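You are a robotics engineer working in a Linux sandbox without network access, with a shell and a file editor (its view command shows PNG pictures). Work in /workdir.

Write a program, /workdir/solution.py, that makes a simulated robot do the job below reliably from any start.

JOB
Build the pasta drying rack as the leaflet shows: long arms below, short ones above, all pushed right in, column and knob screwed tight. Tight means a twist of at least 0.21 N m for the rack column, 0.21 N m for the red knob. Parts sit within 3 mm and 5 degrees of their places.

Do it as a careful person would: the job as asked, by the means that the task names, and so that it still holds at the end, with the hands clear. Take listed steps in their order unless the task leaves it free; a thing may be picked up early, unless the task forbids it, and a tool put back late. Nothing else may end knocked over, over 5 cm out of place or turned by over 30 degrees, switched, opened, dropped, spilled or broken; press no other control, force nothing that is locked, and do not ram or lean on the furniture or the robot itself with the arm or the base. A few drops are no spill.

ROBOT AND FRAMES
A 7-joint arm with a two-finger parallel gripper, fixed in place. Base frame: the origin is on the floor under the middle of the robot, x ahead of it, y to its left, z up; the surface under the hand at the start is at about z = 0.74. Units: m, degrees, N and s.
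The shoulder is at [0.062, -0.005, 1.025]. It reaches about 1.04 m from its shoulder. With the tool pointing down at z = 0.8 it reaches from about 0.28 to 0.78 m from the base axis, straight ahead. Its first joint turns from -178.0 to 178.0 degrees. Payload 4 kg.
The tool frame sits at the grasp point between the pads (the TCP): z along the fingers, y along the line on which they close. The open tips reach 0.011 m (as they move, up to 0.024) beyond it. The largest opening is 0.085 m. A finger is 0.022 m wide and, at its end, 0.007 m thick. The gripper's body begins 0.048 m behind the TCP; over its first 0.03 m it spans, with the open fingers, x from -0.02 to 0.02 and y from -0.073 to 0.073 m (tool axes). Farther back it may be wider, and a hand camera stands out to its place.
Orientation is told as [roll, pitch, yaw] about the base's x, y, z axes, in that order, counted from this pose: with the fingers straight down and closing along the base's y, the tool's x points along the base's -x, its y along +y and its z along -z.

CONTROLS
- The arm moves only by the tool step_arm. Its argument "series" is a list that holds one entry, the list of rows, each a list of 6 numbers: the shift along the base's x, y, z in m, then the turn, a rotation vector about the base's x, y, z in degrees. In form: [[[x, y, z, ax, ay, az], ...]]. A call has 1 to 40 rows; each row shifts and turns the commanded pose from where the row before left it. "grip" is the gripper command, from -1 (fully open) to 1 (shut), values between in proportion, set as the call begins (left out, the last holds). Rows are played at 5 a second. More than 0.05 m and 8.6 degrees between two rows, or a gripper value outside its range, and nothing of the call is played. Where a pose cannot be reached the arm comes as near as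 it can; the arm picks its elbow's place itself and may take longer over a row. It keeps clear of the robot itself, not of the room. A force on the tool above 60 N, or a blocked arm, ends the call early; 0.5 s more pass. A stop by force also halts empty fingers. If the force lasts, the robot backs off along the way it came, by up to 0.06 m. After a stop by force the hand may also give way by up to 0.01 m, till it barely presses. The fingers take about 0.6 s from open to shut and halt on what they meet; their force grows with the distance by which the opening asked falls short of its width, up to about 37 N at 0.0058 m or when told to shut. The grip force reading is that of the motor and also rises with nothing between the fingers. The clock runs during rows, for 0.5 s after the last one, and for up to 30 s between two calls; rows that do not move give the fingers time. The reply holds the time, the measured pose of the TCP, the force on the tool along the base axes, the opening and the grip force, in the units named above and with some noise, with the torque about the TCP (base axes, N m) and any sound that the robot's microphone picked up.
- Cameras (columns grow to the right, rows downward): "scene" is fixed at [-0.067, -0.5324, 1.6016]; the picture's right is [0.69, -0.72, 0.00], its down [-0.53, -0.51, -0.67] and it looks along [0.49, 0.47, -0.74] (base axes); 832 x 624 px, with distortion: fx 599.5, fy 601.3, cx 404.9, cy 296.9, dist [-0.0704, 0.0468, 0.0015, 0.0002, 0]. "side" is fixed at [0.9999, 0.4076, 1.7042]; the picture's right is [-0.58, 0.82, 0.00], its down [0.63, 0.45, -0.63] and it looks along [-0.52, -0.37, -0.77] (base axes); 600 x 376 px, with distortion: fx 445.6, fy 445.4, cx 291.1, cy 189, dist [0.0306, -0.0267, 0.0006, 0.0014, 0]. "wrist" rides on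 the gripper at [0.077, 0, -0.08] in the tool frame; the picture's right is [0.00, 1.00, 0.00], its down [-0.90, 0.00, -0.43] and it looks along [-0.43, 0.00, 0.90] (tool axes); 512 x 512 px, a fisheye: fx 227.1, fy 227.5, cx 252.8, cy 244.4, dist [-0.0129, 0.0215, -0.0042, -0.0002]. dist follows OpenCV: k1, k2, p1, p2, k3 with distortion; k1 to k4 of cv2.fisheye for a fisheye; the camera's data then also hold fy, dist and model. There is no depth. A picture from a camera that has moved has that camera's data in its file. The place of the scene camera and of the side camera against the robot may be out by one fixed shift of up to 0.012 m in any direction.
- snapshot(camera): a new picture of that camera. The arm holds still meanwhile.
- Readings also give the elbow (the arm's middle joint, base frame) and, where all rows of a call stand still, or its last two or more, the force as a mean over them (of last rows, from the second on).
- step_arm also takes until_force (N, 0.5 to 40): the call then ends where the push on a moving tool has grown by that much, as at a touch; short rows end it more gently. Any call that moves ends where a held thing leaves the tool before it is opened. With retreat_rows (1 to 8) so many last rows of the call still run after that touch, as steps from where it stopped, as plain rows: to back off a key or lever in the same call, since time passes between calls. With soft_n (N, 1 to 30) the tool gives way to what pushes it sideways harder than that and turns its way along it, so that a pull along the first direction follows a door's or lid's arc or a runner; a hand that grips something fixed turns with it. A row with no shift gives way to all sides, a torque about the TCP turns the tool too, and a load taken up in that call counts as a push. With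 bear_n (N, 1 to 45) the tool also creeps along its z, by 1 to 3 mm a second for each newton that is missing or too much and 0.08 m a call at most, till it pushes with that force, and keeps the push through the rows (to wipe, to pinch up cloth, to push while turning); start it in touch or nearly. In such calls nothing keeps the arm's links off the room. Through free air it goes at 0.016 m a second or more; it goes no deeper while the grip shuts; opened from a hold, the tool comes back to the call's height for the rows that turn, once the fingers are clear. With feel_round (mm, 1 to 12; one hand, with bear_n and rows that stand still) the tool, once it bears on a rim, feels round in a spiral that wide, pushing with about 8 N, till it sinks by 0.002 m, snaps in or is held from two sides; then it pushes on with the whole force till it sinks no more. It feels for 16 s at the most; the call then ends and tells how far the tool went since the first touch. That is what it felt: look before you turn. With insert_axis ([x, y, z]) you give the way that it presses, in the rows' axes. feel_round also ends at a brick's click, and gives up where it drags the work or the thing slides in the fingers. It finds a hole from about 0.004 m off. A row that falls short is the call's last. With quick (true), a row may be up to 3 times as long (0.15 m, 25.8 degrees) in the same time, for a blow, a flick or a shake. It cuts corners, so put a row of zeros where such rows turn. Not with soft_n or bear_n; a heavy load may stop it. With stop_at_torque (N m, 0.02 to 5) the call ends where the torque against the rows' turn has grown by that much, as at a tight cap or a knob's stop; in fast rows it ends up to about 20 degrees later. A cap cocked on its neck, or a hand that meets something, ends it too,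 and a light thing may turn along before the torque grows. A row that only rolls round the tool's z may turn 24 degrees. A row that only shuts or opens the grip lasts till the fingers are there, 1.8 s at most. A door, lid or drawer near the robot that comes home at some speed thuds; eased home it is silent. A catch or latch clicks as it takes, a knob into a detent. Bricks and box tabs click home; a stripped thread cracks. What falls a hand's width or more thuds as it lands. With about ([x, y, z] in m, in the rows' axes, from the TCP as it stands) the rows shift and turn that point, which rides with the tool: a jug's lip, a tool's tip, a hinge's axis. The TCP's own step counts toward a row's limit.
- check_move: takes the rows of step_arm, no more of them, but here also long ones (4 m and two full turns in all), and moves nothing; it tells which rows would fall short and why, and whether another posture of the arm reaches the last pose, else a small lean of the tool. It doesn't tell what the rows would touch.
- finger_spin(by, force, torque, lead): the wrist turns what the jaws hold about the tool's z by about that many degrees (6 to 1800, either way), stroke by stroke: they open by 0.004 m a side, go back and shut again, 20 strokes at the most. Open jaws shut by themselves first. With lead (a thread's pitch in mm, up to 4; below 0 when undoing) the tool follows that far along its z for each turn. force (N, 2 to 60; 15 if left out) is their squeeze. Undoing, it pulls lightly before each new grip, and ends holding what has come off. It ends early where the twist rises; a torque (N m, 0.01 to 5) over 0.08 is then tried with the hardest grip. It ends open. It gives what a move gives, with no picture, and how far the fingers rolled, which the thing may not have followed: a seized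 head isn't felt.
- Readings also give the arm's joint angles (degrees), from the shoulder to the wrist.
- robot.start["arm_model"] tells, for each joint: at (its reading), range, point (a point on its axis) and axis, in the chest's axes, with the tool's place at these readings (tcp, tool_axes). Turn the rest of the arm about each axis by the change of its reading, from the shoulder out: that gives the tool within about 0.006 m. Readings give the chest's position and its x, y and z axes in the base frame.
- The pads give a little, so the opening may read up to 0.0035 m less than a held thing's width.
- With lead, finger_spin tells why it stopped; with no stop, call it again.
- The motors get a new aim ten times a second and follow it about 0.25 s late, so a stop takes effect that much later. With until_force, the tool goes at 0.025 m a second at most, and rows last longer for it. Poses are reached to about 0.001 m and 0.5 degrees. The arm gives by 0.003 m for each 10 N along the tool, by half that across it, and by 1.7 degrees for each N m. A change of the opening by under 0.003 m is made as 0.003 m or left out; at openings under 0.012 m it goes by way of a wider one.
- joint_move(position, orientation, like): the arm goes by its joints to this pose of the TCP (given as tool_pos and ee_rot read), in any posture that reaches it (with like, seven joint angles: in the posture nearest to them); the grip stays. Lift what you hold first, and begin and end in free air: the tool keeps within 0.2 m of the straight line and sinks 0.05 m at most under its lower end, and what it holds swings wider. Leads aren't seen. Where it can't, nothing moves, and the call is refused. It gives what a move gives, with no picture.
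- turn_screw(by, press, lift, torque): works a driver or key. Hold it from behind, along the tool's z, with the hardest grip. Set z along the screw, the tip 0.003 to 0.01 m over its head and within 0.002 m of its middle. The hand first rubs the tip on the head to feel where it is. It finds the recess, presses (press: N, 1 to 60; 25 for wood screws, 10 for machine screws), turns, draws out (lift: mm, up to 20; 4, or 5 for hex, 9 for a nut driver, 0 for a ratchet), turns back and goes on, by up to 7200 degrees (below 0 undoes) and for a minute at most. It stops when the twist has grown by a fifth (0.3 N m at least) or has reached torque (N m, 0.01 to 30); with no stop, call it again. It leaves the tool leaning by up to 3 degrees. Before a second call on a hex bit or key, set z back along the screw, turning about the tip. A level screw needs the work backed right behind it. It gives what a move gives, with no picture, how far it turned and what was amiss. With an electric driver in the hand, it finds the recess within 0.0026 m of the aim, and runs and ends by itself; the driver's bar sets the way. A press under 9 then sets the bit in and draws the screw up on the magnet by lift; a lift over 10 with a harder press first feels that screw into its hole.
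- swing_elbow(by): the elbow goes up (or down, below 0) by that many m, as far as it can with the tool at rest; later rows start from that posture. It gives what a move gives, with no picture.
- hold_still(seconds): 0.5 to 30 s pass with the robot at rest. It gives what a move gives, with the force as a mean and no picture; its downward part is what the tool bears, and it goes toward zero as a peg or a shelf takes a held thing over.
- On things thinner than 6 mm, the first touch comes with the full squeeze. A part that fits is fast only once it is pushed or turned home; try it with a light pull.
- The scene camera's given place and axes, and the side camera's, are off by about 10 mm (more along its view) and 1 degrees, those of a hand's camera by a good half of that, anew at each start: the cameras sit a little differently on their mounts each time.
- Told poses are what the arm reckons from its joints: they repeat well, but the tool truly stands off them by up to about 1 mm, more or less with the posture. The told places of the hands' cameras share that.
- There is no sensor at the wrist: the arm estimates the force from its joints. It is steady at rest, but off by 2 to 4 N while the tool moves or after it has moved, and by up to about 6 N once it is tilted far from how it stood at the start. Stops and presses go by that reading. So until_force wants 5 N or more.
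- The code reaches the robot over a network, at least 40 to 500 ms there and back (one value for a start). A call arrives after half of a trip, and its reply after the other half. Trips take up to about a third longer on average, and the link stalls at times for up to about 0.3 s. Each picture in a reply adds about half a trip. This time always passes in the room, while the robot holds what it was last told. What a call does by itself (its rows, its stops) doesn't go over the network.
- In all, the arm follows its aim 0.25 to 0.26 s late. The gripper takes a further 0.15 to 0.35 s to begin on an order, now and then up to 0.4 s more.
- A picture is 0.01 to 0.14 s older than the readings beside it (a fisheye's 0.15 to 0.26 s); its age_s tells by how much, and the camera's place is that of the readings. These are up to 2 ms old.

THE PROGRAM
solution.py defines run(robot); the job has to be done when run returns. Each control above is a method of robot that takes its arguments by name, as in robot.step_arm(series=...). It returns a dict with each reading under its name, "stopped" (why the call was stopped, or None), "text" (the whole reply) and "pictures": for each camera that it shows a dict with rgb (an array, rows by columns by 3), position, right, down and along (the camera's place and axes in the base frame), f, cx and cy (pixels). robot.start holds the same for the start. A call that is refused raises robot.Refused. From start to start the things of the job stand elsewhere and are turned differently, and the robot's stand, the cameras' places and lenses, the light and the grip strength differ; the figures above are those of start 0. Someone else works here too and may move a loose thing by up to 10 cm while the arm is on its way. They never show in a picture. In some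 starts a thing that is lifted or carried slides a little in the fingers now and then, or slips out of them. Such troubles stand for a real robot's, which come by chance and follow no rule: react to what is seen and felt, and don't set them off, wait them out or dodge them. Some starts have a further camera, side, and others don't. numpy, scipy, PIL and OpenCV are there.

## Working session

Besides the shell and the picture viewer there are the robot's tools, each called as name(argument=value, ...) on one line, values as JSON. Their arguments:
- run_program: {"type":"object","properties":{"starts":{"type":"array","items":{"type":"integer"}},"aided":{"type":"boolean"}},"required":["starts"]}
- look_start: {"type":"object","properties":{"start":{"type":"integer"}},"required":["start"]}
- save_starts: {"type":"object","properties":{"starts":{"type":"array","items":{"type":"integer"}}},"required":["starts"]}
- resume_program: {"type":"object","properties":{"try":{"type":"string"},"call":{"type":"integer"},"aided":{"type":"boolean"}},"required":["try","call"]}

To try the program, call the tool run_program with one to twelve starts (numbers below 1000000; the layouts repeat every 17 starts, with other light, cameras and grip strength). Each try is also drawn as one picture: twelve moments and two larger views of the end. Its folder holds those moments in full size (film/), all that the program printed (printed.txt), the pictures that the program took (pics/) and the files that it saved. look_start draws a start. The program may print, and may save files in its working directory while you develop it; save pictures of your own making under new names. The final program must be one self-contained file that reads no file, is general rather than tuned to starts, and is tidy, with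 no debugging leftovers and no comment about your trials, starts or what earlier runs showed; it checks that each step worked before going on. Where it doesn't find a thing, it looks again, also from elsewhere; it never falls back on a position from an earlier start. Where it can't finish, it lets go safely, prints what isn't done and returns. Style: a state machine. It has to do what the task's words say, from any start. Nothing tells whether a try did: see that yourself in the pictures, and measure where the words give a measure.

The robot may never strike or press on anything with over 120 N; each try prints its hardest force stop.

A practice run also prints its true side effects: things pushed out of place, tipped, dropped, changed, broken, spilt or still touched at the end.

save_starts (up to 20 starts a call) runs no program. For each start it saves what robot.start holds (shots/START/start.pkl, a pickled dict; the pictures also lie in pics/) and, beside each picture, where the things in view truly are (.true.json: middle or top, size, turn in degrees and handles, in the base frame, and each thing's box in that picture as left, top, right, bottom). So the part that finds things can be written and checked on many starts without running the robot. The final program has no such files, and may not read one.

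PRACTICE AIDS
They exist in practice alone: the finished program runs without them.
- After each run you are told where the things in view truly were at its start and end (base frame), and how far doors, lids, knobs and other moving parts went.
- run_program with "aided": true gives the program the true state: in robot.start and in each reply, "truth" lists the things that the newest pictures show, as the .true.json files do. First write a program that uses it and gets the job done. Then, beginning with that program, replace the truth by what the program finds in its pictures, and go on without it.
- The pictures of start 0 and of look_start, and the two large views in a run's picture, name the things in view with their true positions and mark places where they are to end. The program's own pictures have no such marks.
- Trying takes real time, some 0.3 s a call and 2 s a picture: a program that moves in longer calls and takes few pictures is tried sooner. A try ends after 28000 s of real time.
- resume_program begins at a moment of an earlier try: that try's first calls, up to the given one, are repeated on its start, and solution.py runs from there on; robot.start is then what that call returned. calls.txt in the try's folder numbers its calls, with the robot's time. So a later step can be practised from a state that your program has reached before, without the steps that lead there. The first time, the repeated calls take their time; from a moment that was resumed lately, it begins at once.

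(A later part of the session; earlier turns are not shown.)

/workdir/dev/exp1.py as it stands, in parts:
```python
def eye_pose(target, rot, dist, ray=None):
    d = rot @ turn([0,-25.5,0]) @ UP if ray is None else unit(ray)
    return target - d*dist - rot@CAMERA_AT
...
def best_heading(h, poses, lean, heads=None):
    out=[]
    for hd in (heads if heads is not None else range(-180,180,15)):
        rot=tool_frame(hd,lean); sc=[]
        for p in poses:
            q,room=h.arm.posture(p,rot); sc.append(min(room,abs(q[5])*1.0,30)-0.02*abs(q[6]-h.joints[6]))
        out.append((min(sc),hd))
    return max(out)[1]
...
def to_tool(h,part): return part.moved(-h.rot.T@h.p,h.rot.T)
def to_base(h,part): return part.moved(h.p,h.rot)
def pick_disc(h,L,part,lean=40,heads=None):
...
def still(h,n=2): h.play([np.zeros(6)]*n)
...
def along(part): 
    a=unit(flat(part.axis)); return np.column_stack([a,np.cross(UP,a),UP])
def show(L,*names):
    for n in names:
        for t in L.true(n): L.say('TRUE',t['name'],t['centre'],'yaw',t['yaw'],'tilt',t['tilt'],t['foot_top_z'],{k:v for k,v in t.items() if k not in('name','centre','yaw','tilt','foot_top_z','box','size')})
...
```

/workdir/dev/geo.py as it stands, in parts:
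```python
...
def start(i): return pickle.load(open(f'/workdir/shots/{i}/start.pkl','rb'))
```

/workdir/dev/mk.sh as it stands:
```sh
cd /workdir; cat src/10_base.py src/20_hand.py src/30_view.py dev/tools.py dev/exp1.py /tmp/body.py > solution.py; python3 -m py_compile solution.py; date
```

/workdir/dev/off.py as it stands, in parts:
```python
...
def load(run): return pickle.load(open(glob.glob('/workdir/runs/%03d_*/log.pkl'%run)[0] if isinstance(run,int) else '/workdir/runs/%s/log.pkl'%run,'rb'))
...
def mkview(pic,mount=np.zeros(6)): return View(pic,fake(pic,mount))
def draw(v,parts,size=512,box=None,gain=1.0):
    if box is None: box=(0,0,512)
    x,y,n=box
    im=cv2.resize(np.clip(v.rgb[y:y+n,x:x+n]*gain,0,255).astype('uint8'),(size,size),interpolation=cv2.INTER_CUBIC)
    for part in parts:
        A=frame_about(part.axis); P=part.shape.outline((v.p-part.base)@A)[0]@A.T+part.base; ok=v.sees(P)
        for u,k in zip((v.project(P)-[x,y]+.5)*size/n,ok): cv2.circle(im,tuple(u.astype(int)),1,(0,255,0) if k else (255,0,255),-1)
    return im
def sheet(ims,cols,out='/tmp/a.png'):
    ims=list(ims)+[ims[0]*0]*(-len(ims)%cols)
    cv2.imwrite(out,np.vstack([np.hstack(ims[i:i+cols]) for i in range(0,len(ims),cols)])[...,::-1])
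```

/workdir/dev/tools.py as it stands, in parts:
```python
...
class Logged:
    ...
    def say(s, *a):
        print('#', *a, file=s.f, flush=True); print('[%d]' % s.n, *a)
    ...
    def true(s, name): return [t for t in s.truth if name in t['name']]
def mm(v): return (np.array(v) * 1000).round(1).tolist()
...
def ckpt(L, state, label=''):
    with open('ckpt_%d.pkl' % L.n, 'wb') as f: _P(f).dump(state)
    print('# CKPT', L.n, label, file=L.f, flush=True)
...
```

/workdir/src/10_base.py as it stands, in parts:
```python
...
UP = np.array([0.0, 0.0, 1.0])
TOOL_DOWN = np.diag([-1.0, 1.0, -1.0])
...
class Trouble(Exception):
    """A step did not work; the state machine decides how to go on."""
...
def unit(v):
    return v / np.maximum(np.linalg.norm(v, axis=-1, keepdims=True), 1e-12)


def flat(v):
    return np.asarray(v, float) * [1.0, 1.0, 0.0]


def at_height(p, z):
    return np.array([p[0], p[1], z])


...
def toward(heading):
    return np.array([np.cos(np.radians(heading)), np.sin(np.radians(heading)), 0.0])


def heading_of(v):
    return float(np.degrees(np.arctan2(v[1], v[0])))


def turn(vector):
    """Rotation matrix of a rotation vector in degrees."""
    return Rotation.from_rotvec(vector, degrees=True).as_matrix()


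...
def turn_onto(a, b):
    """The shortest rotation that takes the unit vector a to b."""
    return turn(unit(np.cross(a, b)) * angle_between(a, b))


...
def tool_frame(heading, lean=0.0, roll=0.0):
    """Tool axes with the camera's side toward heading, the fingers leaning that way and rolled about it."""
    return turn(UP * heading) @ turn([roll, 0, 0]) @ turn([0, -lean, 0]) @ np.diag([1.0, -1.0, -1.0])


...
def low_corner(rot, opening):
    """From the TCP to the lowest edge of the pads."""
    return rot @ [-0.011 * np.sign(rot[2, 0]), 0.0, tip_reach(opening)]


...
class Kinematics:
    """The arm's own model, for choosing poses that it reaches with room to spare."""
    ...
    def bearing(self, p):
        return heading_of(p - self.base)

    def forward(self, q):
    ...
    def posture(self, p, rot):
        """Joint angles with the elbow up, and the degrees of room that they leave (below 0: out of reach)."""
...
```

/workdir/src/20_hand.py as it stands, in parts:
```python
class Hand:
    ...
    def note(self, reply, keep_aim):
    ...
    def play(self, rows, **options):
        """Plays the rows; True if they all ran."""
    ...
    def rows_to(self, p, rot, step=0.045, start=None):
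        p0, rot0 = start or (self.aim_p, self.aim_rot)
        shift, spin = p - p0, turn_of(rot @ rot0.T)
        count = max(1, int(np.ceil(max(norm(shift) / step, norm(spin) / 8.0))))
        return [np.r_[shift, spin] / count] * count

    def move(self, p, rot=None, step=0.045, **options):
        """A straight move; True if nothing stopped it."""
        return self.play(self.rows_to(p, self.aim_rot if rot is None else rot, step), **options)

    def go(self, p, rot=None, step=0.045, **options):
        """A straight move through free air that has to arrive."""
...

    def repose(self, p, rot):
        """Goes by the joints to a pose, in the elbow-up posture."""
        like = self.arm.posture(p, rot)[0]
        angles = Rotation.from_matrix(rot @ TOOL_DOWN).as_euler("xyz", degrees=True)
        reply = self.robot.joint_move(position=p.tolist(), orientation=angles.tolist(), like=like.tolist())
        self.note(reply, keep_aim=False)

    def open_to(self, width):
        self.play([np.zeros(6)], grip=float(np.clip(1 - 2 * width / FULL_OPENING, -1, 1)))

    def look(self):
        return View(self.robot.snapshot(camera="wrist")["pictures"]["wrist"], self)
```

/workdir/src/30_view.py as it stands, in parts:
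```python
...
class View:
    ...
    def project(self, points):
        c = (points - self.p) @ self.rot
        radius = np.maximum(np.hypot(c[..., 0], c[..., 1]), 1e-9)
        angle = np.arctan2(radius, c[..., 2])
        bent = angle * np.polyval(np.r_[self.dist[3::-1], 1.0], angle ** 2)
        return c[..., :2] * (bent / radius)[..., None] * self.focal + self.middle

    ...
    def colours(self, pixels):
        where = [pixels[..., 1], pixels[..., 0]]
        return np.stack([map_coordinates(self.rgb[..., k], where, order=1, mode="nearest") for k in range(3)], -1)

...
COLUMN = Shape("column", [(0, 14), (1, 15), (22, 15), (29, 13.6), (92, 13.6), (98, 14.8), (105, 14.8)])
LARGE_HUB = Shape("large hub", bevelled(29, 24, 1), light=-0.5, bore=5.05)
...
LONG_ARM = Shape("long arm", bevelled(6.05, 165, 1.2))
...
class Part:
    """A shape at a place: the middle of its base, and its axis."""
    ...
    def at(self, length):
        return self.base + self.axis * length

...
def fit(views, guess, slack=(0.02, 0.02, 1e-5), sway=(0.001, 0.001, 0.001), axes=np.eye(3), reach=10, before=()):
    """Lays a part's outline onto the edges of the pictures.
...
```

View /workdir/runs/012_start7/film.png

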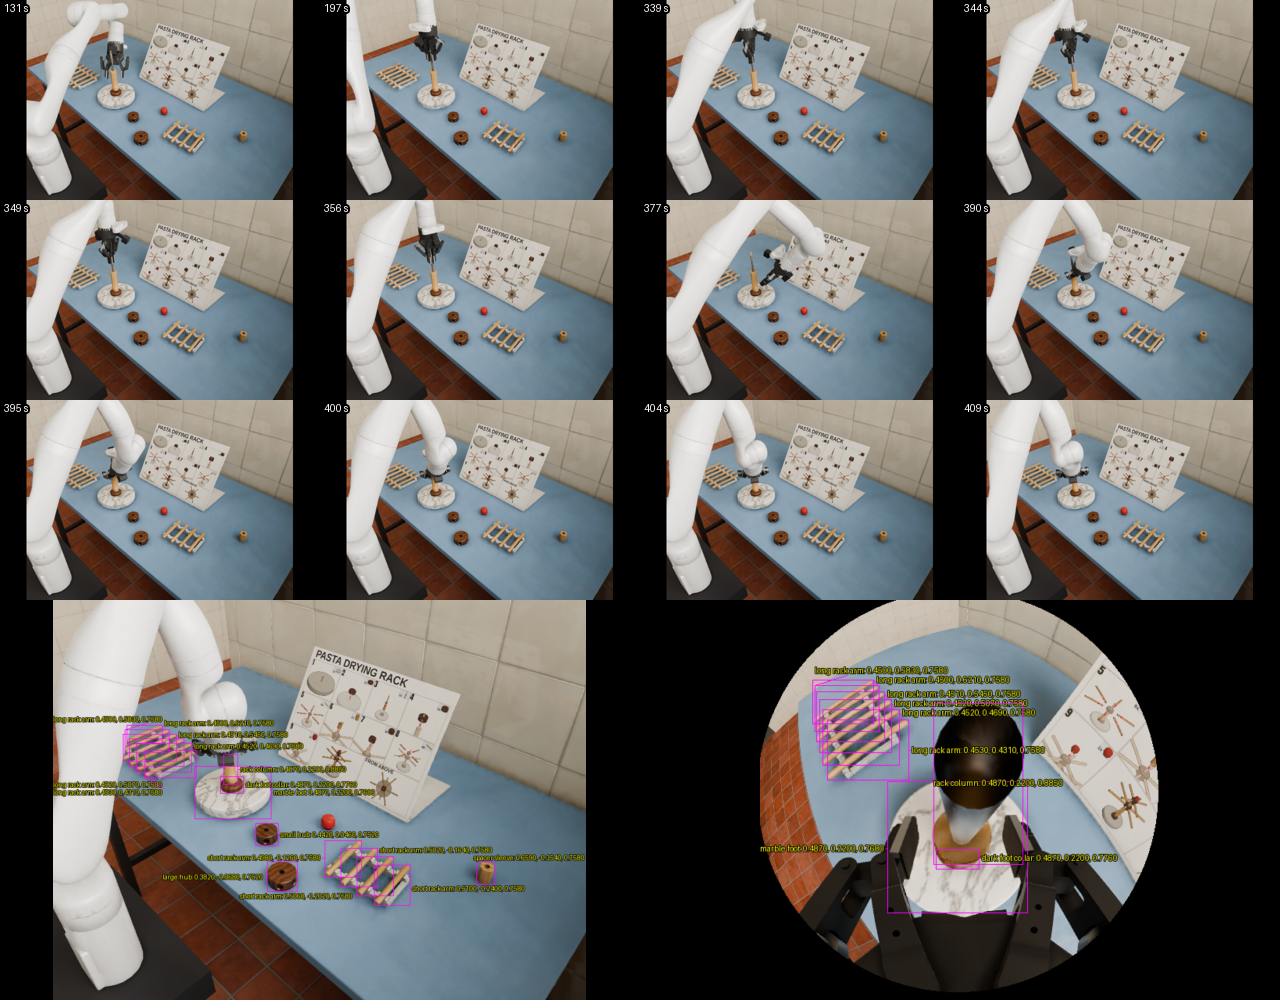

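```bash
cd /workdir; cat > /tmp/body.py <<'E'
RESUME=(12,177)
def put_disc(s,h,L,held,seat,name):
    foot=s.foot; rot=tool_frame(s.hd,40); rot=turn_onto(rot@held.axis,UP)@rot
    pose=lambda z: foot.base+UP*z-rot@held.base
    h.go(at_height(h.aim_p,0.9)); h.repose(at_height(h.aim_p,1.06),h.aim_rot); h.repose(pose(0.29),rot); h.go(pose(0.252),rot); still(h)
    v=h.look(); c=fit([v],to_base(h,held),slack=(.003,.003,.003),sway=(.1,.1,.1)); held=to_tool(h,c)
    f=fit([v],foot,before=[c],reach=10); L.say('foot',mm(f.base-foot.base),f.support,name,mm(c.base-f.base),c.axis,c.support)
    foot=f
    h.go(pose(0.25)); ckpt(L,s,name+' over rod')
    h.move(pose(seat-0.006),step=0.004,until_force=8); L.say('down',mm(to_base(h,held).base-foot.base),h.force)
    h.look(); L.snapshot(camera='scene'); show(L,name)
    return held
def body(s,h,L):
    foot=s.foot
    h.move(h.aim_p,turn(UP*40)@h.aim_rot); h.move(h.aim_p-unit(flat(h.aim_rot[:,2]))*0.09+UP*.02); h.move(at_height(h.aim_p,0.95))
    hub=Part(LARGE_HUB,at_height(s.T['large hub']['centre'],s.table))
    held=pick_disc(h,L,hub); s.held=held; ckpt(L,s,'hub held')
    held=put_disc(s,h,L,held,0.15,'large hub')
    h.open_to(0.08); h.go(h.aim_p-unit(flat(h.aim_rot[:,2]))*0.06+UP*.03); still(h); h.look()
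    ckpt(L,s,'hub on')
    h.go(at_height(h.aim_p,1.03))
    b=h.arm.bearing(foot.base); c=foot.base+UP*.162
    for hd,lean,dist in [(100,-30,.15),(100,-10,.15),(100,10,.16)]:
        rot=tool_frame(b+hd,lean); p=eye_pose(c,rot,dist,ray=rot@turn([0,-45,0])@UP)
        h.repose(at_height(p,1.05),rot); h.go(p); still(h); h.look(); h.go(at_height(p,1.05))
    show(L,'large hub')
    ckpt(L,s,'hub seen')
E
sh dev/mk.sh
```

```text
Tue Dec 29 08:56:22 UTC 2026
```

resume_program(try="012_start7", call=177, aided=true)

```text
start 7: the program ran to its end; ended at 489 s after 46 calls; force stops 0; side effects: none; picture: runs/013_start7/film.png
truly, at the start (base frame, m): marble foot middle [0.487, 0.221, 0.768], turned -57.0 degrees; dark foot collar middle [0.55, -0.341, 0.749], turned 8.0 degrees; large hub middle [0.382, -0.068, 0.752], turned -141.0 degrees; long rack arm middle [0.45, 0.621, 0.758], turned -89.0 degrees; long rack arm middle [0.45, 0.583, 0.758], turned -89.0 degrees; long rack arm middle [0.451, 0.545, 0.758], turned -89.0 degrees; long rack arm middle [0.452, 0.507, 0.758], turned -89.0 degrees; long rack arm middle [0.452, 0.469, 0.758], turned -89.0 degrees; long rack arm middle [0.453, 0.431, 0.758], turned -89.0 degrees; spacer sleeve middle [0.659, -0.354, 0.758], turned -27.0 degrees; small hub middle [0.442, 0.046, 0.752], turned -43.0 degrees; short rack arm middle [0.498, -0.126, 0.758], turned -84.0 degrees; short rack arm middle [0.502, -0.164, 0.758], turned -84.0 degrees; short rack arm middle [0.506, -0.202, 0.758], turned -84.0 degrees; short rack arm middle [0.51, -0.24, 0.758], turned -84.0 degrees; rack column middle [0.623, -0.16, 0.754], turned -79.0 degrees
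truly, at the end (base frame, m): marble foot middle [0.487, 0.22, 0.768], turned -58.0 degrees; dark foot collar middle [0.487, 0.22, 0.776], turned 66.0 degrees; large hub middle [0.487, 0.22, 0.902], turned 105.0 degrees; long rack arm middle [0.45, 0.621, 0.758], turned -89.0 degrees; long rack arm middle [0.45, 0.583, 0.758], turned -89.0 degrees; long rack arm middle [0.451, 0.545, 0.758], turned -89.0 degrees; long rack arm middle [0.452, 0.507, 0.758], turned -89.0 degrees; long rack arm middle [0.452, 0.469, 0.758], turned -89.0 degrees; long rack arm middle [0.453, 0.431, 0.758], turned -89.0 degrees; spacer sleeve middle [0.659, -0.354, 0.758], turned -27.0 degrees; small hub middle [0.442, 0.046, 0.752], turned -43.0 degrees; short rack arm middle [0.498, -0.126, 0.758], turned -84.0 degrees; short rack arm middle [0.502, -0.164, 0.758], turned -84.0 degrees; short rack arm middle [0.506, -0.202, 0.758], turned -84.0 degrees; short rack arm middle [0.51, -0.24, 0.758], turned -84.0 degrees; rack column middle [0.487, 0.22, 0.885], turned 38.0 degrees
[187] large hub [381.1, -68.5, 739.5] 1.0
[189] gripped 0.0577
[191] held [-0.8, -0.2, -0.7] [-0.0003 -0.0001  1.    ] 0.5492957746478874
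[197] foot [0.0, 0.0, 0.0] 0.0 large hub [-1.5, -0.2, 253.0] [0.0019 0.0022 1.    ] 0.7285714285714285
[199] down [-0.3, -0.2, 216.9] [ 0.8 -1.4  1.1]
[201] TRUE large hub [0.487, 0.22, 0.968] yaw 113.0 tilt 3 [0.954, 0.982] {}
[223] TRUE large hub [0.487, 0.22, 0.902] yaw 105.0 tilt 0 [0.89, 0.914] {}
```

```bash
cd /workdir; sed -n '20,36p' runs/013_start7/trace.txt | cut -c1-300; cat > /tmp/v.py <<'E'
import sys; sys.path.insert(0,'/workdir/dev')
from off import *
P=load(13); ims=[]
for p in P:
    if p['cam']=='wrist': ims.append(np.clip(p['rgb']*1.5,0,255).astype('uint8'))
    else: ims.append(cv2.resize(p['rgb'][60:316,150:406],(512,512),interpolation=cv2.INTER_CUBIC))
sheet(ims[0:9],3)
E
python3 /tmp/v.py
```

```text
193 joint_move {} -> t 431.6 [0.379, -0.0714, 1.0604] [-0.3, 39.8, -119.7] F [1.2, 0.7, -1.0] T [0.04, 0.17, -0.18] op 0.0577 42.4 q [-49, 7, -1, 110, -38, 80, 121] 
194 joint_move {} -> t 445.9 [0.4833, 0.2217, 1.0545] [-0.5, 39.6, 134.9] F [2.2, -2.9, -1.1] T [0.27, 0.07, -0.13] op 0.0577 43.0 q [51, 23, -1, 89, 41, 77, -110] 
195 step_arm {'series': (1, [0.0, 0.3, -38.0, -0.2, 0.0, -0.2])} -> t 446.8 [0.4832, 0.2219, 1.0158] [-0.2, 39.8, 134.9] F [1.9, -0.5, -1.0] T [-0.18, 0.35, -0.16] op 0.0577 42.5 q [52, 26, 0, 93, 42, 72, -114] 
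196 step_arm {'series': (2, [0.0, 0.0, 0.0, 0.0, 0.0, 0.0])} -> t 448.0 [0.4832, 0.222, 1.0158] [-0.1, 39.7, 134.9] F [2.3, -0.9, -0.8] T [-0.05, 0.38, -0.18] op 0.0577 42.6 q [52, 26, 0, 93, 42, 73, -114] mean force: [2.32, -0.82, -0.79]
197 snapshot {'camera': 'wrist'}  pic 2
# foot [0.0, 0.0, 0.0] 0.0 large hub [-1.5, -0.2, 253.0] [0.0019 0.0022 1.    ] 0.7285714285714285
198 step_arm {'series': (1, [1.4, 0.2, -3.4, 0.0, 0.0, 0.0])} -> t 449.4 [0.4851, 0.2223, 1.0131] [-0.1, 39.7, 134.9] F [0.9, -0.2, 0.5] T [0.08, 0.33, -0.21] op 0.0577 43.3 q [52, 26, 0, 93, 42, 72, -114] 
# CKPT 198 large hub over rod
199 step_arm {'series': (27, [-0.1, -0.1, -106.1, 0.0, 0.0, 0.0]), 'until_force': 8} -> t 452.4 [0.4844, 0.2219, 0.9797] [-0.1, 39.6, 134.9] F [0.8, -1.4, 1.1] T [-0.03, 0.16, -0.16] op 0.0577 42.2 q [52, 28, 0, 96, 43, 68, -118] stopped in row 11: the force on the tool changed by as much as was ask
# down [-0.3, -0.2, 216.9] [ 0.8 -1.4  1.1]
200 snapshot {'camera': 'wrist'}  pic 3
201 snapshot {'camera': 'scene'}  pic 4
# TRUE large hub [0.487, 0.22, 0.968] yaw 113.0 tilt 3 [0.954, 0.982] {}
202 step_arm {'series': (1, [0.0, 0.0, 0.0, 0.0, 0.0, 0.0]), 'grip': -0.8823529411764706} -> t 454.6 [0.4854, 0.2226, 0.9796] [-0.1, 39.6, 134.9] F [2.0, -1.2, 1.0] T [0.1, 0.37, -0.23] op 0.08 0.1 q [52, 28, 0, 96, 43, 68, -118] mean force: [1.18, -1.31, 0.94]
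203 step_arm {'series': (2, [-42.5, 42.4, 30.0, 0.0, 0.0, 0.0])} -> t 456.0 [0.4422, 0.265, 1.0103] [-0.2, 39.6, 134.9] F [1.5, -0.2, -1.2] T [-0.21, 0.05, -0.45] op 0.08 0.0 q [58, 28, -2, 91, 40, 77, -119] 
204 step_arm {'series': (2, [0.0, 0.0, 0.0, 0.0, 0.0, 0.0])} -> t 457.2 [0.4425, 0.2645, 1.0099] [-0.1, 39.6, 134.9] F [1.4, -0.2, -1.3] T [-0.22, 0.04, -0.43] op 0.08 0.0 q [58, 28, -1, 91, 40, 77, -119] mean force: [1.39, -0.24, -1.15]
205 snapshot {'camera': 'wrist'}  pic 5
```

View /tmp/a.png

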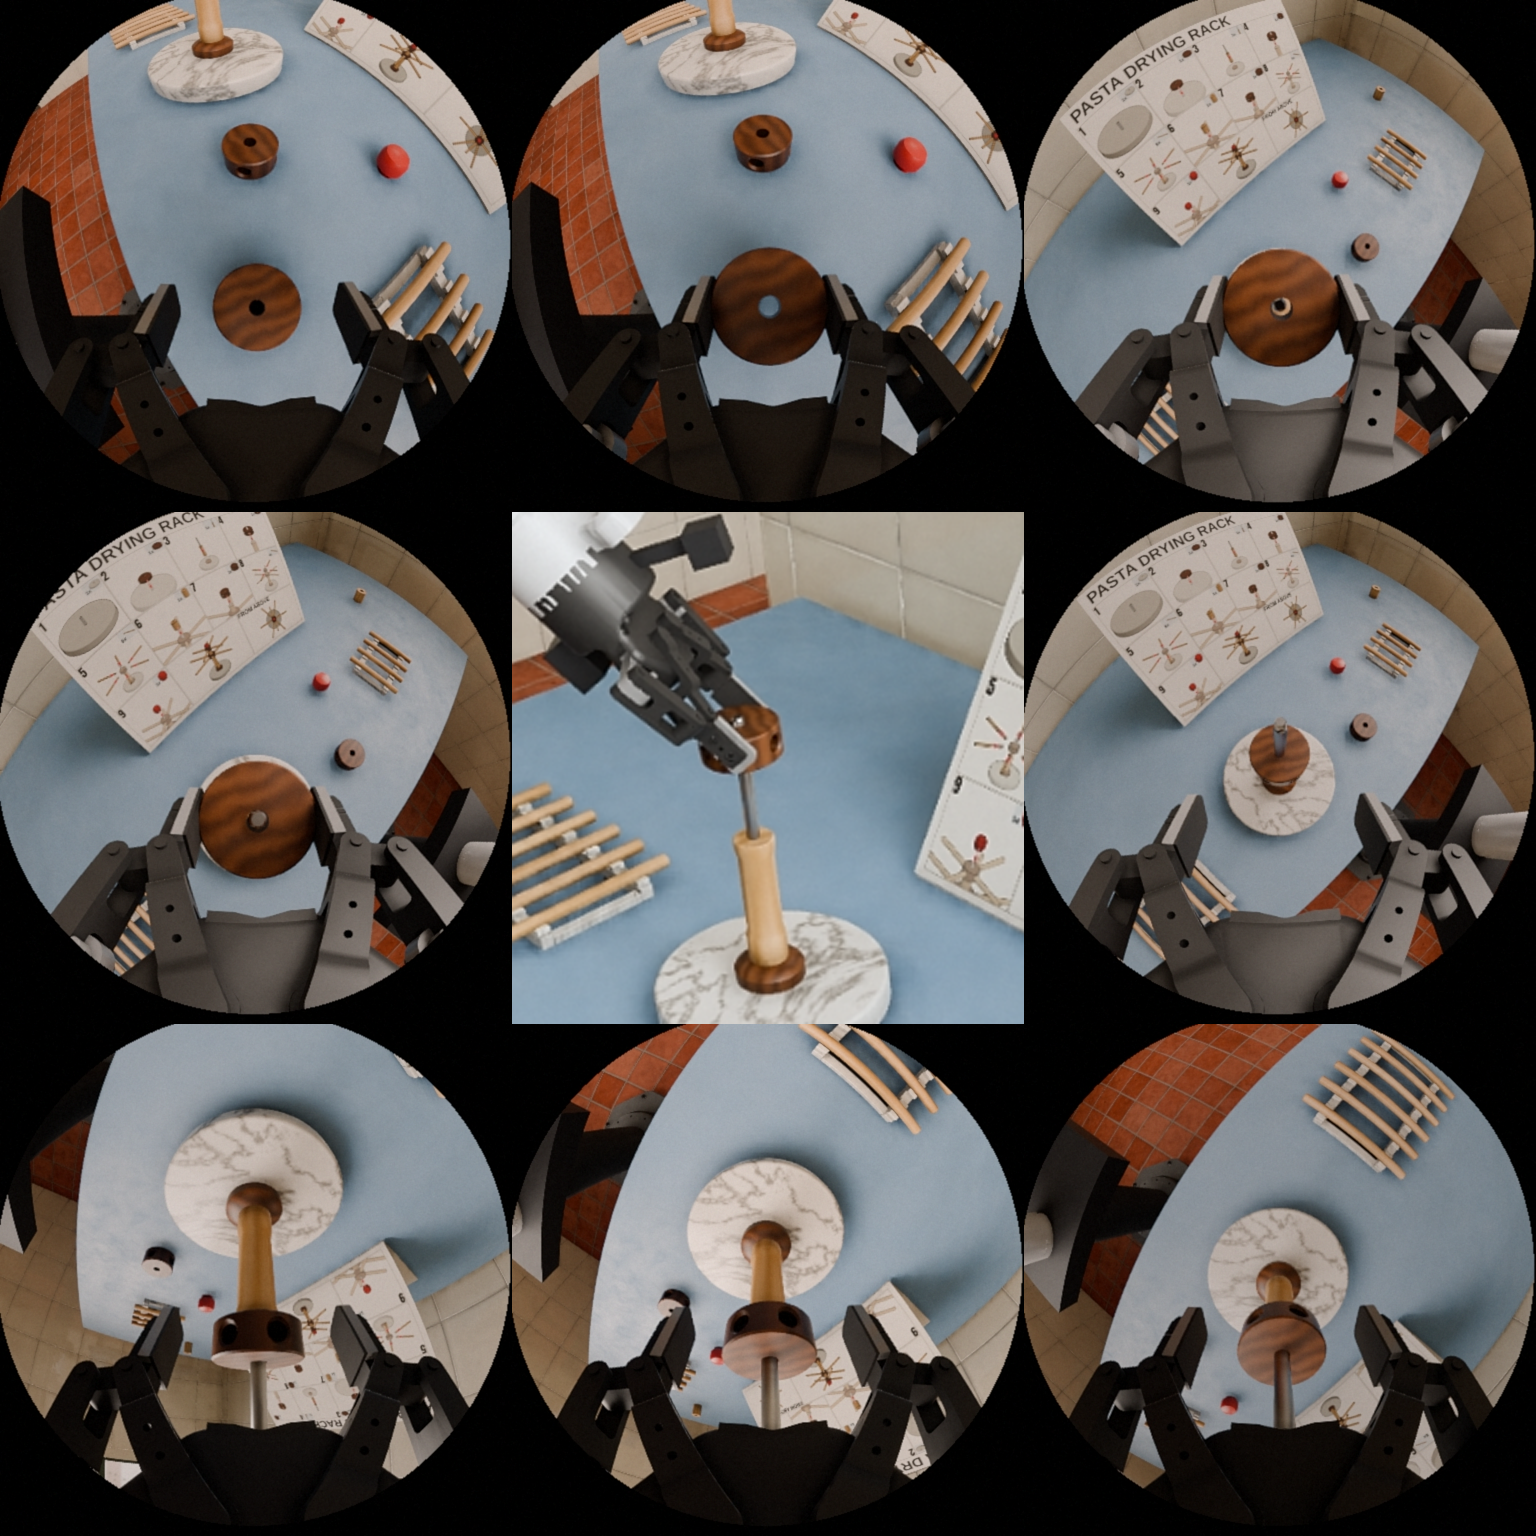

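```bash
cd /workdir; cat > /tmp/v.py <<'E'
import sys; sys.path.insert(0,'/workdir/dev')
from off import *
P=load(13); m=np.r_[-0.002,0.0037,0.003,np.radians([0.54,0.1,0.79])]
ims=[]
for p in P[6:9]:
    v=mkview(p,m)
    hub=fit([v],Part(LARGE_HUB,[0.486,0.22,0.8895]),slack=(.005,.005,.001),reach=6); print(mm(hub.base),hub.support, heading_of(v.p-hub.base))
    col=fit([v],Part(COLUMN,[0.486,0.22,0.7845]),slack=(.005,.005,.001),reach=6,before=[hub]); print(' col',mm(col.base),col.support)
    b=heading_of(v.p-hub.base)
    az=np.radians(np.arange(60,220,0.25)); z=np.arange(0.027,-0.003,-0.000127)
    pts=hub.base+np.stack([0.029*np.cos(az)[None,:]+0*z[:,None],0.029*np.sin(az)[None,:]+0*z[:,None],z[:,None]+0*az[None,:]],-1)
    c=v.colours(v.project(pts)); im=np.clip((c/60)**.7*255,0,255).astype('uint8').copy()
    for a in range(60,220,15): cv2.putText(im,str(a),(int((a-60)*4),12),0,.4,(0,255,0)); cv2.line(im,(int((a-60)*4),0),(int((a-60)*4),20),(0,255,0))
    cv2.line(im,(0,118),(640,118),(0,255,0))
    d=draw(v,[hub,col],size=236,box=(180,240,150),gain=2.5)[:im.shape[0]]
    ims.append(np.hstack([im[:236],d]))
sheet(ims,1)
E
python3 /tmp/v.py
```

```text
[487.0, 218.0, 888.9] 0.8764044943820225 128.38719325549428
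 col [486.1, 218.6, 784.2] 0.7532467532467533
[486.6, 218.4, 888.6] 0.8524590163934426 128.3327257492638
 col [485.6, 218.9, 784.4] 0.6183206106870229
[486.7, 218.8, 888.7] 0.865546218487395 129.02627781917585
 col [488.9, 220.6, 784.5] 0.4375
```

View /tmp/a.png

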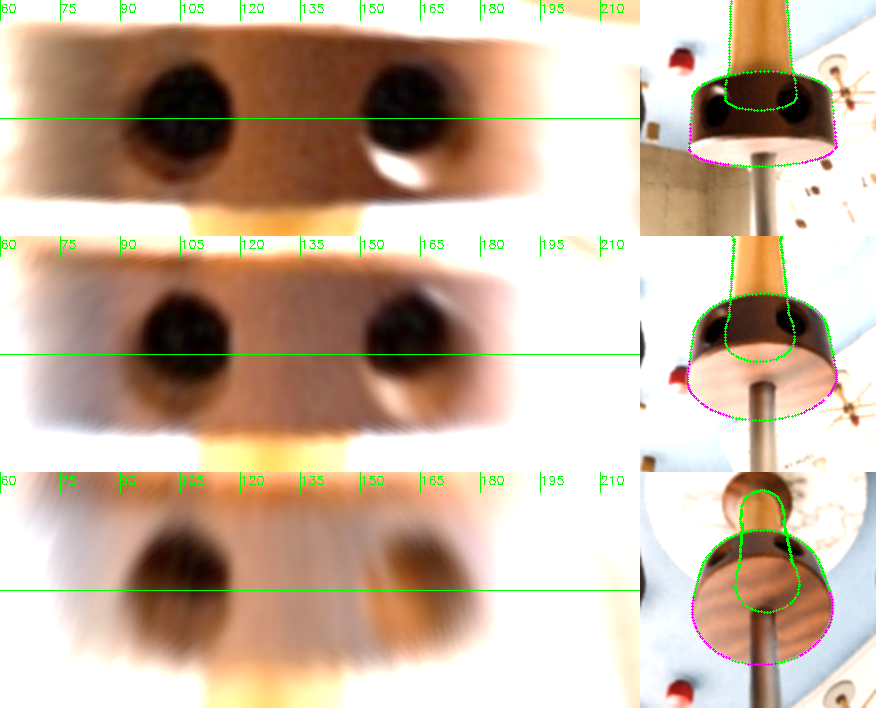

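```bash
cd /workdir; cat > /tmp/body.py <<'E'
RESUME=(13,223)
def rack_arms(L): return [t for t in L.truth if 'rack arm' in t['name'] and t['centre'][2]>0.8]
def pick_arm(s,h,L,t,shape,grip_at,lean=20):
    a=toward(t['yaw']+90); c=at_height(t['centre'],s.table+0.018)
    hd=best_heading(h,[c,c+UP*.1],lean,[heading_of(a),heading_of(-a)]); a=toward(hd)
    arm=Part(shape,c-a*shape.length/2,a); rot=tool_frame(hd,lean); h.open_to(0.022)
    def grasp(arm,rot): return arm.at(shape.length-grip_at)-UP*0.010-low_corner(rot,0.012)*UP-flat(rot[:,2])*0.015
    h.repose(at_height(grasp(arm,rot),1.0),rot); h.go(grasp(arm,rot)+UP*0.03); still(h); v=h.look()
    arm=fit([v],arm,sway=(.01,.01,5),axes=along(arm),reach=6); L.say('arm',mm(arm.centre),arm.axis,arm.support)
    rot=tool_frame(heading_of(arm.axis),lean); h.go(grasp(arm,rot)+UP*.02,rot); h.go(grasp(arm,rot),step=0.02); h.open_to(0); L.say('gripped',h.opening,h.force)
    v0=h.look(); a0=fit([v0],arm,slack=(.003,.003,1e-5),sway=(.01,.01,2),axes=along(arm),reach=4); L.say(' on cradle',mm(a0.top-arm.top),a0.axis,a0.support); held=to_tool(h,a0)
    h.go(h.aim_p+UP*0.04,step=0.02); still(h); v=h.look(); g=to_base(h,held)
    a1=fit([v],g,slack=(.003,.003,.003),sway=(.01,2,2),axes=along(g),reach=4); L.say(' lifted',mm(a1.top-g.top),a1.axis,a1.support)
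    L.say(' in tool',mm(held.top),held.axis)
    return held
def body(s,h,L):
    L.snapshot(camera='scene')
    ts=[t for t in s.all if 'long' in t['name']]
    held=s.held=pick_arm(s,h,L,ts[-1],LONG_ARM,0.11); ckpt(L,s,'arm held')
    h.go(at_height(h.aim_p,0.93))
    hub=Part(LARGE_HUB,[0.4866,0.2190,s.table+.15]); az=105; u=toward(az)
    rot=tool_frame(az+180,20); rot=turn_onto(rot@held.axis,-u)@rot
    pose=lambda r: hub.centre+u*r-rot@held.top
    h.repose(pose(0.09)+UP*.03,rot); h.go(pose(0.04),rot); still(h); v=h.look()
    a=fit([v],to_base(h,held),slack=(.003,.003,1e-5),sway=(.01,.01,2),axes=along(to_base(h,held)),reach=4); held=to_tool(h,a)
    hub=fit([v],hub,before=[a],reach=6); L.say('hub',mm(hub.centre),hub.support,'tip',mm(a.top),a.axis,a.support)
    rot=turn_onto(rot@held.axis,-u)@rot
    h.go(pose(0.033),rot); s.hub=hub; s.held=held; ckpt(L,s,'before socket')
    for r in (0.031,0.028,0.025,0.022,0.019,0.016,0.014,0.012,0.010,0.009,0.008,0.007,0.006,0.005,0.004):
        h.play(h.rows_to(pose(r),rot,0.002)+[np.zeros(6)]*3); f=np.array(h.reply['mean force'])
        L.snapshot(camera='scene'); t=rack_arms(L)[0]; hb=L.true('large hub')[0]
        L.say('r',r,'tip',mm((to_base(h,held).top-hub.centre)@along(a)),'F',(f@along(a)).round(1),'arm',t['centre'],t['yaw'],t['tilt'],'hub',hb['centre'],hb['yaw'],hb['tilt'],h.reply.get('sound'))
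        if f@u>11: break
    h.look(); h.open_to(0.02); still(h); h.look(); L.snapshot(camera='scene'); L.say(rack_arms(L)); show(L,'large hub','marble')
    ckpt(L,s,'arm in')
E
sh dev/mk.sh
```

```text
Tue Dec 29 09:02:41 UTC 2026
```

resume_program(try="013_start7", call=223, aided=true)

```text
start 7: the program crashed; ended at 475 s after 3 calls; force stops 0; side effects: none; picture: runs/014_start7/film.png
truly, at the start (base frame, m): marble foot middle [0.487, 0.221, 0.768], turned -57.0 degrees; dark foot collar middle [0.55, -0.341, 0.749], turned 8.0 degrees; large hub middle [0.382, -0.068, 0.752], turned -141.0 degrees; long rack arm middle [0.45, 0.621, 0.758], turned -89.0 degrees; long rack arm middle [0.45, 0.583, 0.758], turned -89.0 degrees; long rack arm middle [0.451, 0.545, 0.758], turned -89.0 degrees; long rack arm middle [0.452, 0.507, 0.758], turned -89.0 degrees; long rack arm middle [0.452, 0.469, 0.758], turned -89.0 degrees; long rack arm middle [0.453, 0.431, 0.758], turned -89.0 degrees; spacer sleeve middle [0.659, -0.354, 0.758], turned -27.0 degrees; small hub middle [0.442, 0.046, 0.752], turned -43.0 degrees; short rack arm middle [0.498, -0.126, 0.758], turned -84.0 degrees; short rack arm middle [0.502, -0.164, 0.758], turned -84.0 degrees; short rack arm middle [0.506, -0.202, 0.758], turned -84.0 degrees; short rack arm middle [0.51, -0.24, 0.758], turned -84.0 degrees; rack column middle [0.623, -0.16, 0.754], turned -79.0 degrees
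truly, at the end (base frame, m): 
Traceback (most recent call last):
  File "solution.py", line 572, in run
    try: body(s,s.h,L)
         ~~~~^^^^^^^^^
  File "solution.py", line 592, in body
    held=s.held=pick_arm(s,h,L,ts[-1],LONG_ARM,0.11); ckpt(L,s,'arm held')
                ~~~~~~~~^^^^^^^^^^^^^^^^^^^^^^^^^^^^
  File "solution.py", line 581, in pick_arm
    h.repose(at_height(grasp(arm,rot),1.0),rot); h.go(grasp(arm,rot)+UP*0.03); still(h); v=h.look()
    ~~~~~~~~^^^^^^^^^^^^^^^^^^^^^^^^^^^^^^^^^^^
  File "solution.py", line 207, in repose
    reply = self.robot.joint_move(position=p.tolist(), orientation=angles.tolist(), like=like.tolist())
  File "solution.py", line 477, in call
    try: r = f(**kw)
             ~^^^^^^
Refused: it found no way there; nothing moved
```

```bash
cd /workdir; cut -c1-300 runs/014_start7/trace.txt; python3 - <<'E'
s=open('/workdir/src/20_hand.py').read()
old=s[s.index('    def repose'):s.index('    def open_to')]
new='''    def swing(self, q, splits=3):
        """Goes by the joints to a posture, in shorter legs if the robot finds no way in one."""
        p, rot = self.arm.forward(q)[:2]
        angles = Rotation.from_matrix(rot @ TOOL_DOWN).as_euler("xyz", degrees=True)
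        try:
            reply = self.robot.joint_move(position=p.tolist(), orientation=angles.tolist(), like=q.tolist())
        except self.robot.Refused:
            if not splits:
                raise Trouble("the arm finds no way to the pose")
            self.swing((self.joints + q) / 2, splits - 1)
            return self.swing(q, splits - 1)
        self.note(reply, keep_aim=False)
        if reply["stopped"]:
            raise Trouble("a move was stopped: %s" % reply["stopped"])

    def repose(self, p, rot):
        self.swing(self.arm.posture(p, rot)[0])

'''
open('/workdir/src/20_hand.py','w').write(s.replace(old,new))
E
sh dev/mk.sh
```

```text
224 snapshot {'camera': 'scene'}  pic 0
225 step_arm {'series': (1, [0.0, 0.0, 0.0, 0.0, 0.0, 0.0]), 'grip': 0.48235294117647065} -> t 474.5 [0.468, 0.2433, 1.0499] [0.1, 10.1, -52.7] F [1.2, -0.6, 0.9] T [0.07, 0.18, -0.17] op 0.0218 0.1 q [22, 25, -3, 75, -9, 82, 103] mean force: [1.04, -0.53, 0.5]
226 joint_move REFUSED it found no way there; nothing moved
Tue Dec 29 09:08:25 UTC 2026
```

resume_program(try="013_start7", call=223, aided=true)

```text
start 7: the program crashed; ended at 482 s after 9 calls; force stops 0; side effects: none; picture: runs/015_start7/film.png
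truly, at the start (base frame, m): marble foot middle [0.487, 0.221, 0.768], turned -57.0 degrees; dark foot collar middle [0.55, -0.341, 0.749], turned 8.0 degrees; large hub middle [0.382, -0.068, 0.752], turned -141.0 degrees; long rack arm middle [0.45, 0.621, 0.758], turned -89.0 degrees; long rack arm middle [0.45, 0.583, 0.758], turned -89.0 degrees; long rack arm middle [0.451, 0.545, 0.758], turned -89.0 degrees; long rack arm middle [0.452, 0.507, 0.758], turned -89.0 degrees; long rack arm middle [0.452, 0.469, 0.758], turned -89.0 degrees; long rack arm middle [0.453, 0.431, 0.758], turned -89.0 degrees; spacer sleeve middle [0.659, -0.354, 0.758], turned -27.0 degrees; small hub middle [0.442, 0.046, 0.752], turned -43.0 degrees; short rack arm middle [0.498, -0.126, 0.758], turned -84.0 degrees; short rack arm middle [0.502, -0.164, 0.758], turned -84.0 degrees; short rack arm middle [0.506, -0.202, 0.758], turned -84.0 degrees; short rack arm middle [0.51, -0.24, 0.758], turned -84.0 degrees; rack column middle [0.623, -0.16, 0.754], turned -79.0 degrees
truly, at the end (base frame, m): 
ove exception, another exception occurred:

Traceback (most recent call last):
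  File "solution.py", line 208, in swing
    reply = self.robot.joint_move(position=p.tolist(), orientation=angles.tolist(), like=q.tolist())
  File "solution.py", line 488, in call
    try: r = f(**kw)
             ~^^^^^^
Refused: it found no way there; nothing moved

During handling of the above exception, another exception occurred:

Traceback (most recent call last):
  File "solution.py", line 208, in swing
    reply = self.robot.joint_move(position=p.tolist(), orientation=angles.tolist(), like=q.tolist())
  File "solution.py", line 488, in call
    try: r = f(**kw)
             ~^^^^^^
Refused: it found no way there; nothing moved

During handling of the above exception, another exception occurred:

Traceback (most recent call last):
  File "solution.py", line 583, in run
    try: body(s,s.h,L)
         ~~~~^^^^^^^^^
  File "solution.py", line 603, in body
    held=s.held=pick_arm(s,h,L,ts[-1],LONG_ARM,0.11); ckpt(L,s,'arm held')
                ~~~~~~~~^^^^^^^^^^^^^^^^^^^^^^^^^^^^
  File "solution.py", line 592, in pick_arm
    h.repose(at_height(grasp(arm,rot),1.0),rot); h.go(grasp(arm,rot)+UP*0.03); still(h); v=h.look()
    ~~~~~~~~^^^^^^^^^^^^^^^^^^^^^^^^^^^^^^^^^^^
  File "solution.py", line 219, in repose
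    self.swing(self.arm.posture(p, rot)[0])
    ~~~~~~~~~~^^^^^^^^^^^^^^^^^^^^^^^^^^^^^
  File "solution.py", line 213, in swing
    return self.swing(q, splits - 1)
           ~~~~~~~~~~^^^^^^^^^^^^^^^
  File "solution.py", line 213, in swing
    return self.swing(q, splits - 1)
           ~~~~~~~~~~^^^^^^^^^^^^^^^
  File "solution.py", line 213, in swing
    return self.swing(q, splits - 1)
           ~~~~~~~~~~^^^^^^^^^^^^^^^
  File "solution.py", line 211, in swing
    raise Trouble("the arm finds no way to the pose")
<run_path>.Trouble: the arm finds no way to the pose
```

```bash
cd /workdir; cut -c1-300 runs/015_start7/trace.txt; cat > /tmp/v.py <<'E'
import sys; sys.path.insert(0,'/workdir/dev')
from off import *
from geo import start
K=Kinematics(start(7)); print(K.limits)
for hd in (1,-179):
    for z in (0.76,0.86,0.93,1.0):
        p=np.array([0.43,0.43,z]); q,room=K.posture(p,tool_frame(hd,20)); print(hd,z,q.round(),round(room),K.forward(q)[0])
E
python3 /tmp/v.py
```

```text
224 snapshot {'camera': 'scene'}  pic 0
225 step_arm {'series': (1, [0.0, 0.0, 0.0, 0.0, 0.0, 0.0]), 'grip': 0.48235294117647065} -> t 474.5 [0.468, 0.2433, 1.0499] [0.1, 10.1, -52.7] F [1.4, -0.6, 0.9] T [0.07, 0.2, -0.18] op 0.0218 0.1 q [22, 25, -3, 75, -9, 82, 103] mean force: [1.03, -0.52, 0.49]
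226 joint_move REFUSED it found no way there; nothing moved
227 joint_move {} -> t 477.5 [0.5128, 0.3551, 1.0462] [-1.1, 15.3, -27.4] F [0.3, -0.7, 0.5] T [0.16, -0.08, -0.23] op 0.0218 0.0 q [30, 47, -4, 38, -10, 104, 118] 
228 joint_move REFUSED it found no way there; nothing moved
229 joint_move {} -> t 479.5 [0.5089, 0.3994, 1.0284] [-0.5, 18.0, -13.8] F [0.7, -0.9, 0.1] T [0.14, 0.12, -0.13] op 0.0218 0.0 q [34, 58, -2, 18, -13, 115, 126] 
230 joint_move REFUSED it found no way there; nothing moved
231 joint_move {} -> t 481.6 [0.4973, 0.4167, 1.0152] [-0.1, 18.8, -6.6] F [2.5, -1.6, 0.3] T [0.26, 0.35, -0.25] op 0.0218 0.0 q [35, 62, -18, 14, 2, 118, 128] 
232 joint_move REFUSED it found no way there; nothing moved
[[-175.  175.]
 [-126.  126.]
 [-175.  175.]
 [   2.  145.]
 [-175.  175.]
 [-117.  117.]
 [-175.  175.]]
1 0.76 [ 58.  49.   0.  95.  35.  30. -87.] 50 [0.429 0.431 0.76 ]
1 0.86 [ 58.  39.   0.  92.  26.  42. -75.] 53 [0.429 0.431 0.86 ]
1 0.93 [ 58.  33.   0.  87.  22.  51. -70.] 58 [0.429 0.431 0.93 ]
1 1.0 [ 58.  29.   0.  80.  19.  61. -65.] 56 [0.429 0.431 1.   ]
-179 0.76 [ 42.  63.   0.  59. -14.  74. 144.] 31 [0.429 0.431 0.76 ]
-179 0.86 [ 42.  56.   0.  55. -13.  85. 142.] 32 [0.429 0.431 0.86 ]
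-179 0.93 [ 42.  53.   0.  49. -13.  94. 140.] 23 [0.429 0.431 0.93 ]
-179 1.0 [ 42.  51.   0.  38. -14. 105. 137.] 12 [0.429 0.431 1.   ]
```

```bash
cd /workdir; sed -i 's/best_heading(h,\[c,c+UP\*.1\],lean/best_heading(h,[c,c+UP*.25],lean/; s/ts=\[t for t in s.all if .long. in t\[.name.\]\]/ts=s.ts=sorted([t for t in s.all if "long" in t["name"]],key=lambda t:-t["centre"][1])/' /tmp/body.py; grep -n "ts=" /tmp/body.py; sh dev/mk.sh
```

```text
18:    ts=s.ts=sorted([t for t in s.all if "long" in t["name"]],key=lambda t:-t["centre"][1])
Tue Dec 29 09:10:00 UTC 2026
```

resume_program(try="013_start7", call=223, aided=true)

```text
start 7: the program crashed; ended at 508 s after 23 calls; force stops 0; side effects: pt low arm6 is still touched; picture: runs/016_start7/film.png
truly, at the start (base frame, m): marble foot middle [0.487, 0.221, 0.768], turned -57.0 degrees; dark foot collar middle [0.55, -0.341, 0.749], turned 8.0 degrees; large hub middle [0.382, -0.068, 0.752], turned -141.0 degrees; long rack arm middle [0.45, 0.621, 0.758], turned -89.0 degrees; long rack arm middle [0.45, 0.583, 0.758], turned -89.0 degrees; long rack arm middle [0.451, 0.545, 0.758], turned -89.0 degrees; long rack arm middle [0.452, 0.507, 0.758], turned -89.0 degrees; long rack arm middle [0.452, 0.469, 0.758], turned -89.0 degrees; long rack arm middle [0.453, 0.431, 0.758], turned -89.0 degrees; spacer sleeve middle [0.659, -0.354, 0.758], turned -27.0 degrees; small hub middle [0.442, 0.046, 0.752], turned -43.0 degrees; short rack arm middle [0.498, -0.126, 0.758], turned -84.0 degrees; short rack arm middle [0.502, -0.164, 0.758], turned -84.0 degrees; short rack arm middle [0.506, -0.202, 0.758], turned -84.0 degrees; short rack arm middle [0.51, -0.24, 0.758],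 turned -84.0 degrees; rack column middle [0.623, -0.16, 0.754], turned -79.0 degrees
truly, at the end (base frame, m): 
[229] arm [451.4, 430.0, 757.5] [ 1.      0.0086 -0.    ] 0.824
[232] gripped 0.0121 [1.4 0.2 1.3]
[233]  on cradle [0.2, -1.0, -0.0] [ 1.      0.0044 -0.    ] 0.9219858156028369
[236]  lifted [0.9, -0.2, -1.7] [ 1.      0.0034 -0.0068] 1.0
[236]  in tool [103.0, 0.7, 55.0] [0.9409 0.0038 0.3387]
[243] hub [484.7, 222.5, 901.5] 0.12280701754385964 tip [475.7, 258.2, 901.0] [ 0.2597 -0.9657 -0.0017] 0.6413793103448275
Traceback (most recent call last):
  File "solution.py", line 583, in run
    try: body(s,s.h,L)
         ~~~~^^^^^^^^^
  File "solution.py", line 615, in body
    L.snapshot(camera='scene'); t=rack_arms(L)[0]; hb=L.true('large hub')[0]
                                  ~~~~~~~~~~~~^^^
IndexError: list index out of range
```

```bash
cd /workdir; tail -12 runs/016_start7/trace.txt | cut -c1-260; cat > /tmp/v.py <<'E'
import sys; sys.path.insert(0,'/workdir/dev')
from off import *
P=load(16); ims=[]
for p in P:
    print(p['cam'],p['truth'] and len(p['truth']))
    if p['cam']=='wrist': ims.append(np.clip(p['rgb']*1.5,0,255).astype('uint8'))
    else: ims.append(cv2.resize(p['rgb'][60:316,100:356],(512,512),interpolation=cv2.INTER_CUBIC))
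sheet(ims,3)
E
python3 /tmp/v.py
```

```text
237 step_arm {'series': (3, [0.0, 0.0, 115.8, 0.0, 0.0, 0.0])} -> t 496.1 [0.4184, 0.4297, 0.9311] [-0.4, 20.1, -179.7] F [0.0, -0.1, -1.2] T [-0.12, 0.07, -0.21] op 0.0121 42.8 q [60, 32, 1, 88, 21, 50, -71] 
238 joint_move {} -> t 500.1 [0.433, 0.4182, 0.9479] [0.2, 20.0, 105.4] F [1.7, 0.3, -1.6] T [-0.09, 0.25, -0.19] op 0.0121 43.2 q [57, 49, 2, 53, 13, 92, -131] 
239 step_arm {'series': (2, [13.6, -48.9, -29.5, 0.2, -0.1, -0.1])} -> t 501.2 [0.4459, 0.3692, 0.9194] [-0.3, 19.6, 105.2] F [0.5, 0.4, -1.2] T [-0.06, -0.04, -0.21] op 0.0121 42.4 q [54, 45, 3, 66, 14, 81, -130] 
240 step_arm {'series': (1, [0.7, 0.1, -1.0, -0.3, 0.2, -0.1])} -> t 502.2 [0.4477, 0.3691, 0.9174] [0.2, 20.0, 104.9] F [-0.2, -0.5, -0.6] T [0.03, 0.02, -0.11] op 0.0121 43.0 q [54, 46, 3, 65, 14, 82, -130] 
241 step_arm {'series': (1, [-1.1, 0.2, 1.0, 0.2, -0.1, 0.4])} -> t 503.1 [0.4459, 0.3702, 0.9186] [-0.4, 19.7, 105.4] F [1.4, -0.4, 0.5] T [0.15, 0.13, -0.35] op 0.0121 42.7 q [54, 45, 3, 66, 14, 81, -130] 
242 step_arm {'series': (2, [0.0, 0.0, 0.0, 0.0, 0.0, 0.0])} -> t 504.3 [0.446, 0.3698, 0.9181] [-0.3, 19.7, 105.4] F [1.5, -0.5, 0.5] T [0.16, 0.13, -0.36] op 0.0121 42.4 q [54, 45, 3, 66, 14, 81, -130] mean force: [1.49, -0.47, 0.52]
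243 snapshot {'camera': 'wrist'}  pic 4
# hub [484.7, 222.5, 901.5] 0.12280701754385964 tip [475.7, 258.2, 901.0] [ 0.2597 -0.9657 -0.0017] 0.6413793103448275
244 step_arm {'series': (1, [0.3, -3.5, -0.1, -0.1, 0.1, 0.1])} -> t 505.7 [0.4457, 0.3661, 0.9182] [-0.3, 19.7, 105.4] F [1.4, 1.8, 0.1] T [-0.42, 0.09, -0.14] op 0.0121 42.7 q [54, 44, 3, 67, 14, 80, -130] 
# CKPT 244 before socket
245 step_arm {'series': (5, [0.8, -1.9, 0.1, -0.1, 0.1, -0.0])} -> t 507.5 [0.4467, 0.3638, 0.9187] [0.1, 19.9, 105.6] F [-0.4, 1.5, -0.3] T [-0.33, 0.03, -0.04] op 0.0121 42.9 q [54, 44, 3, 67, 14, 81, -130] mean force: [-0.23, 1.23, -0.35]
246 snapshot {'camera': 'scene'}  pic 5
scene []
wrist []
wrist []
wrist []
wrist []
scene []
```

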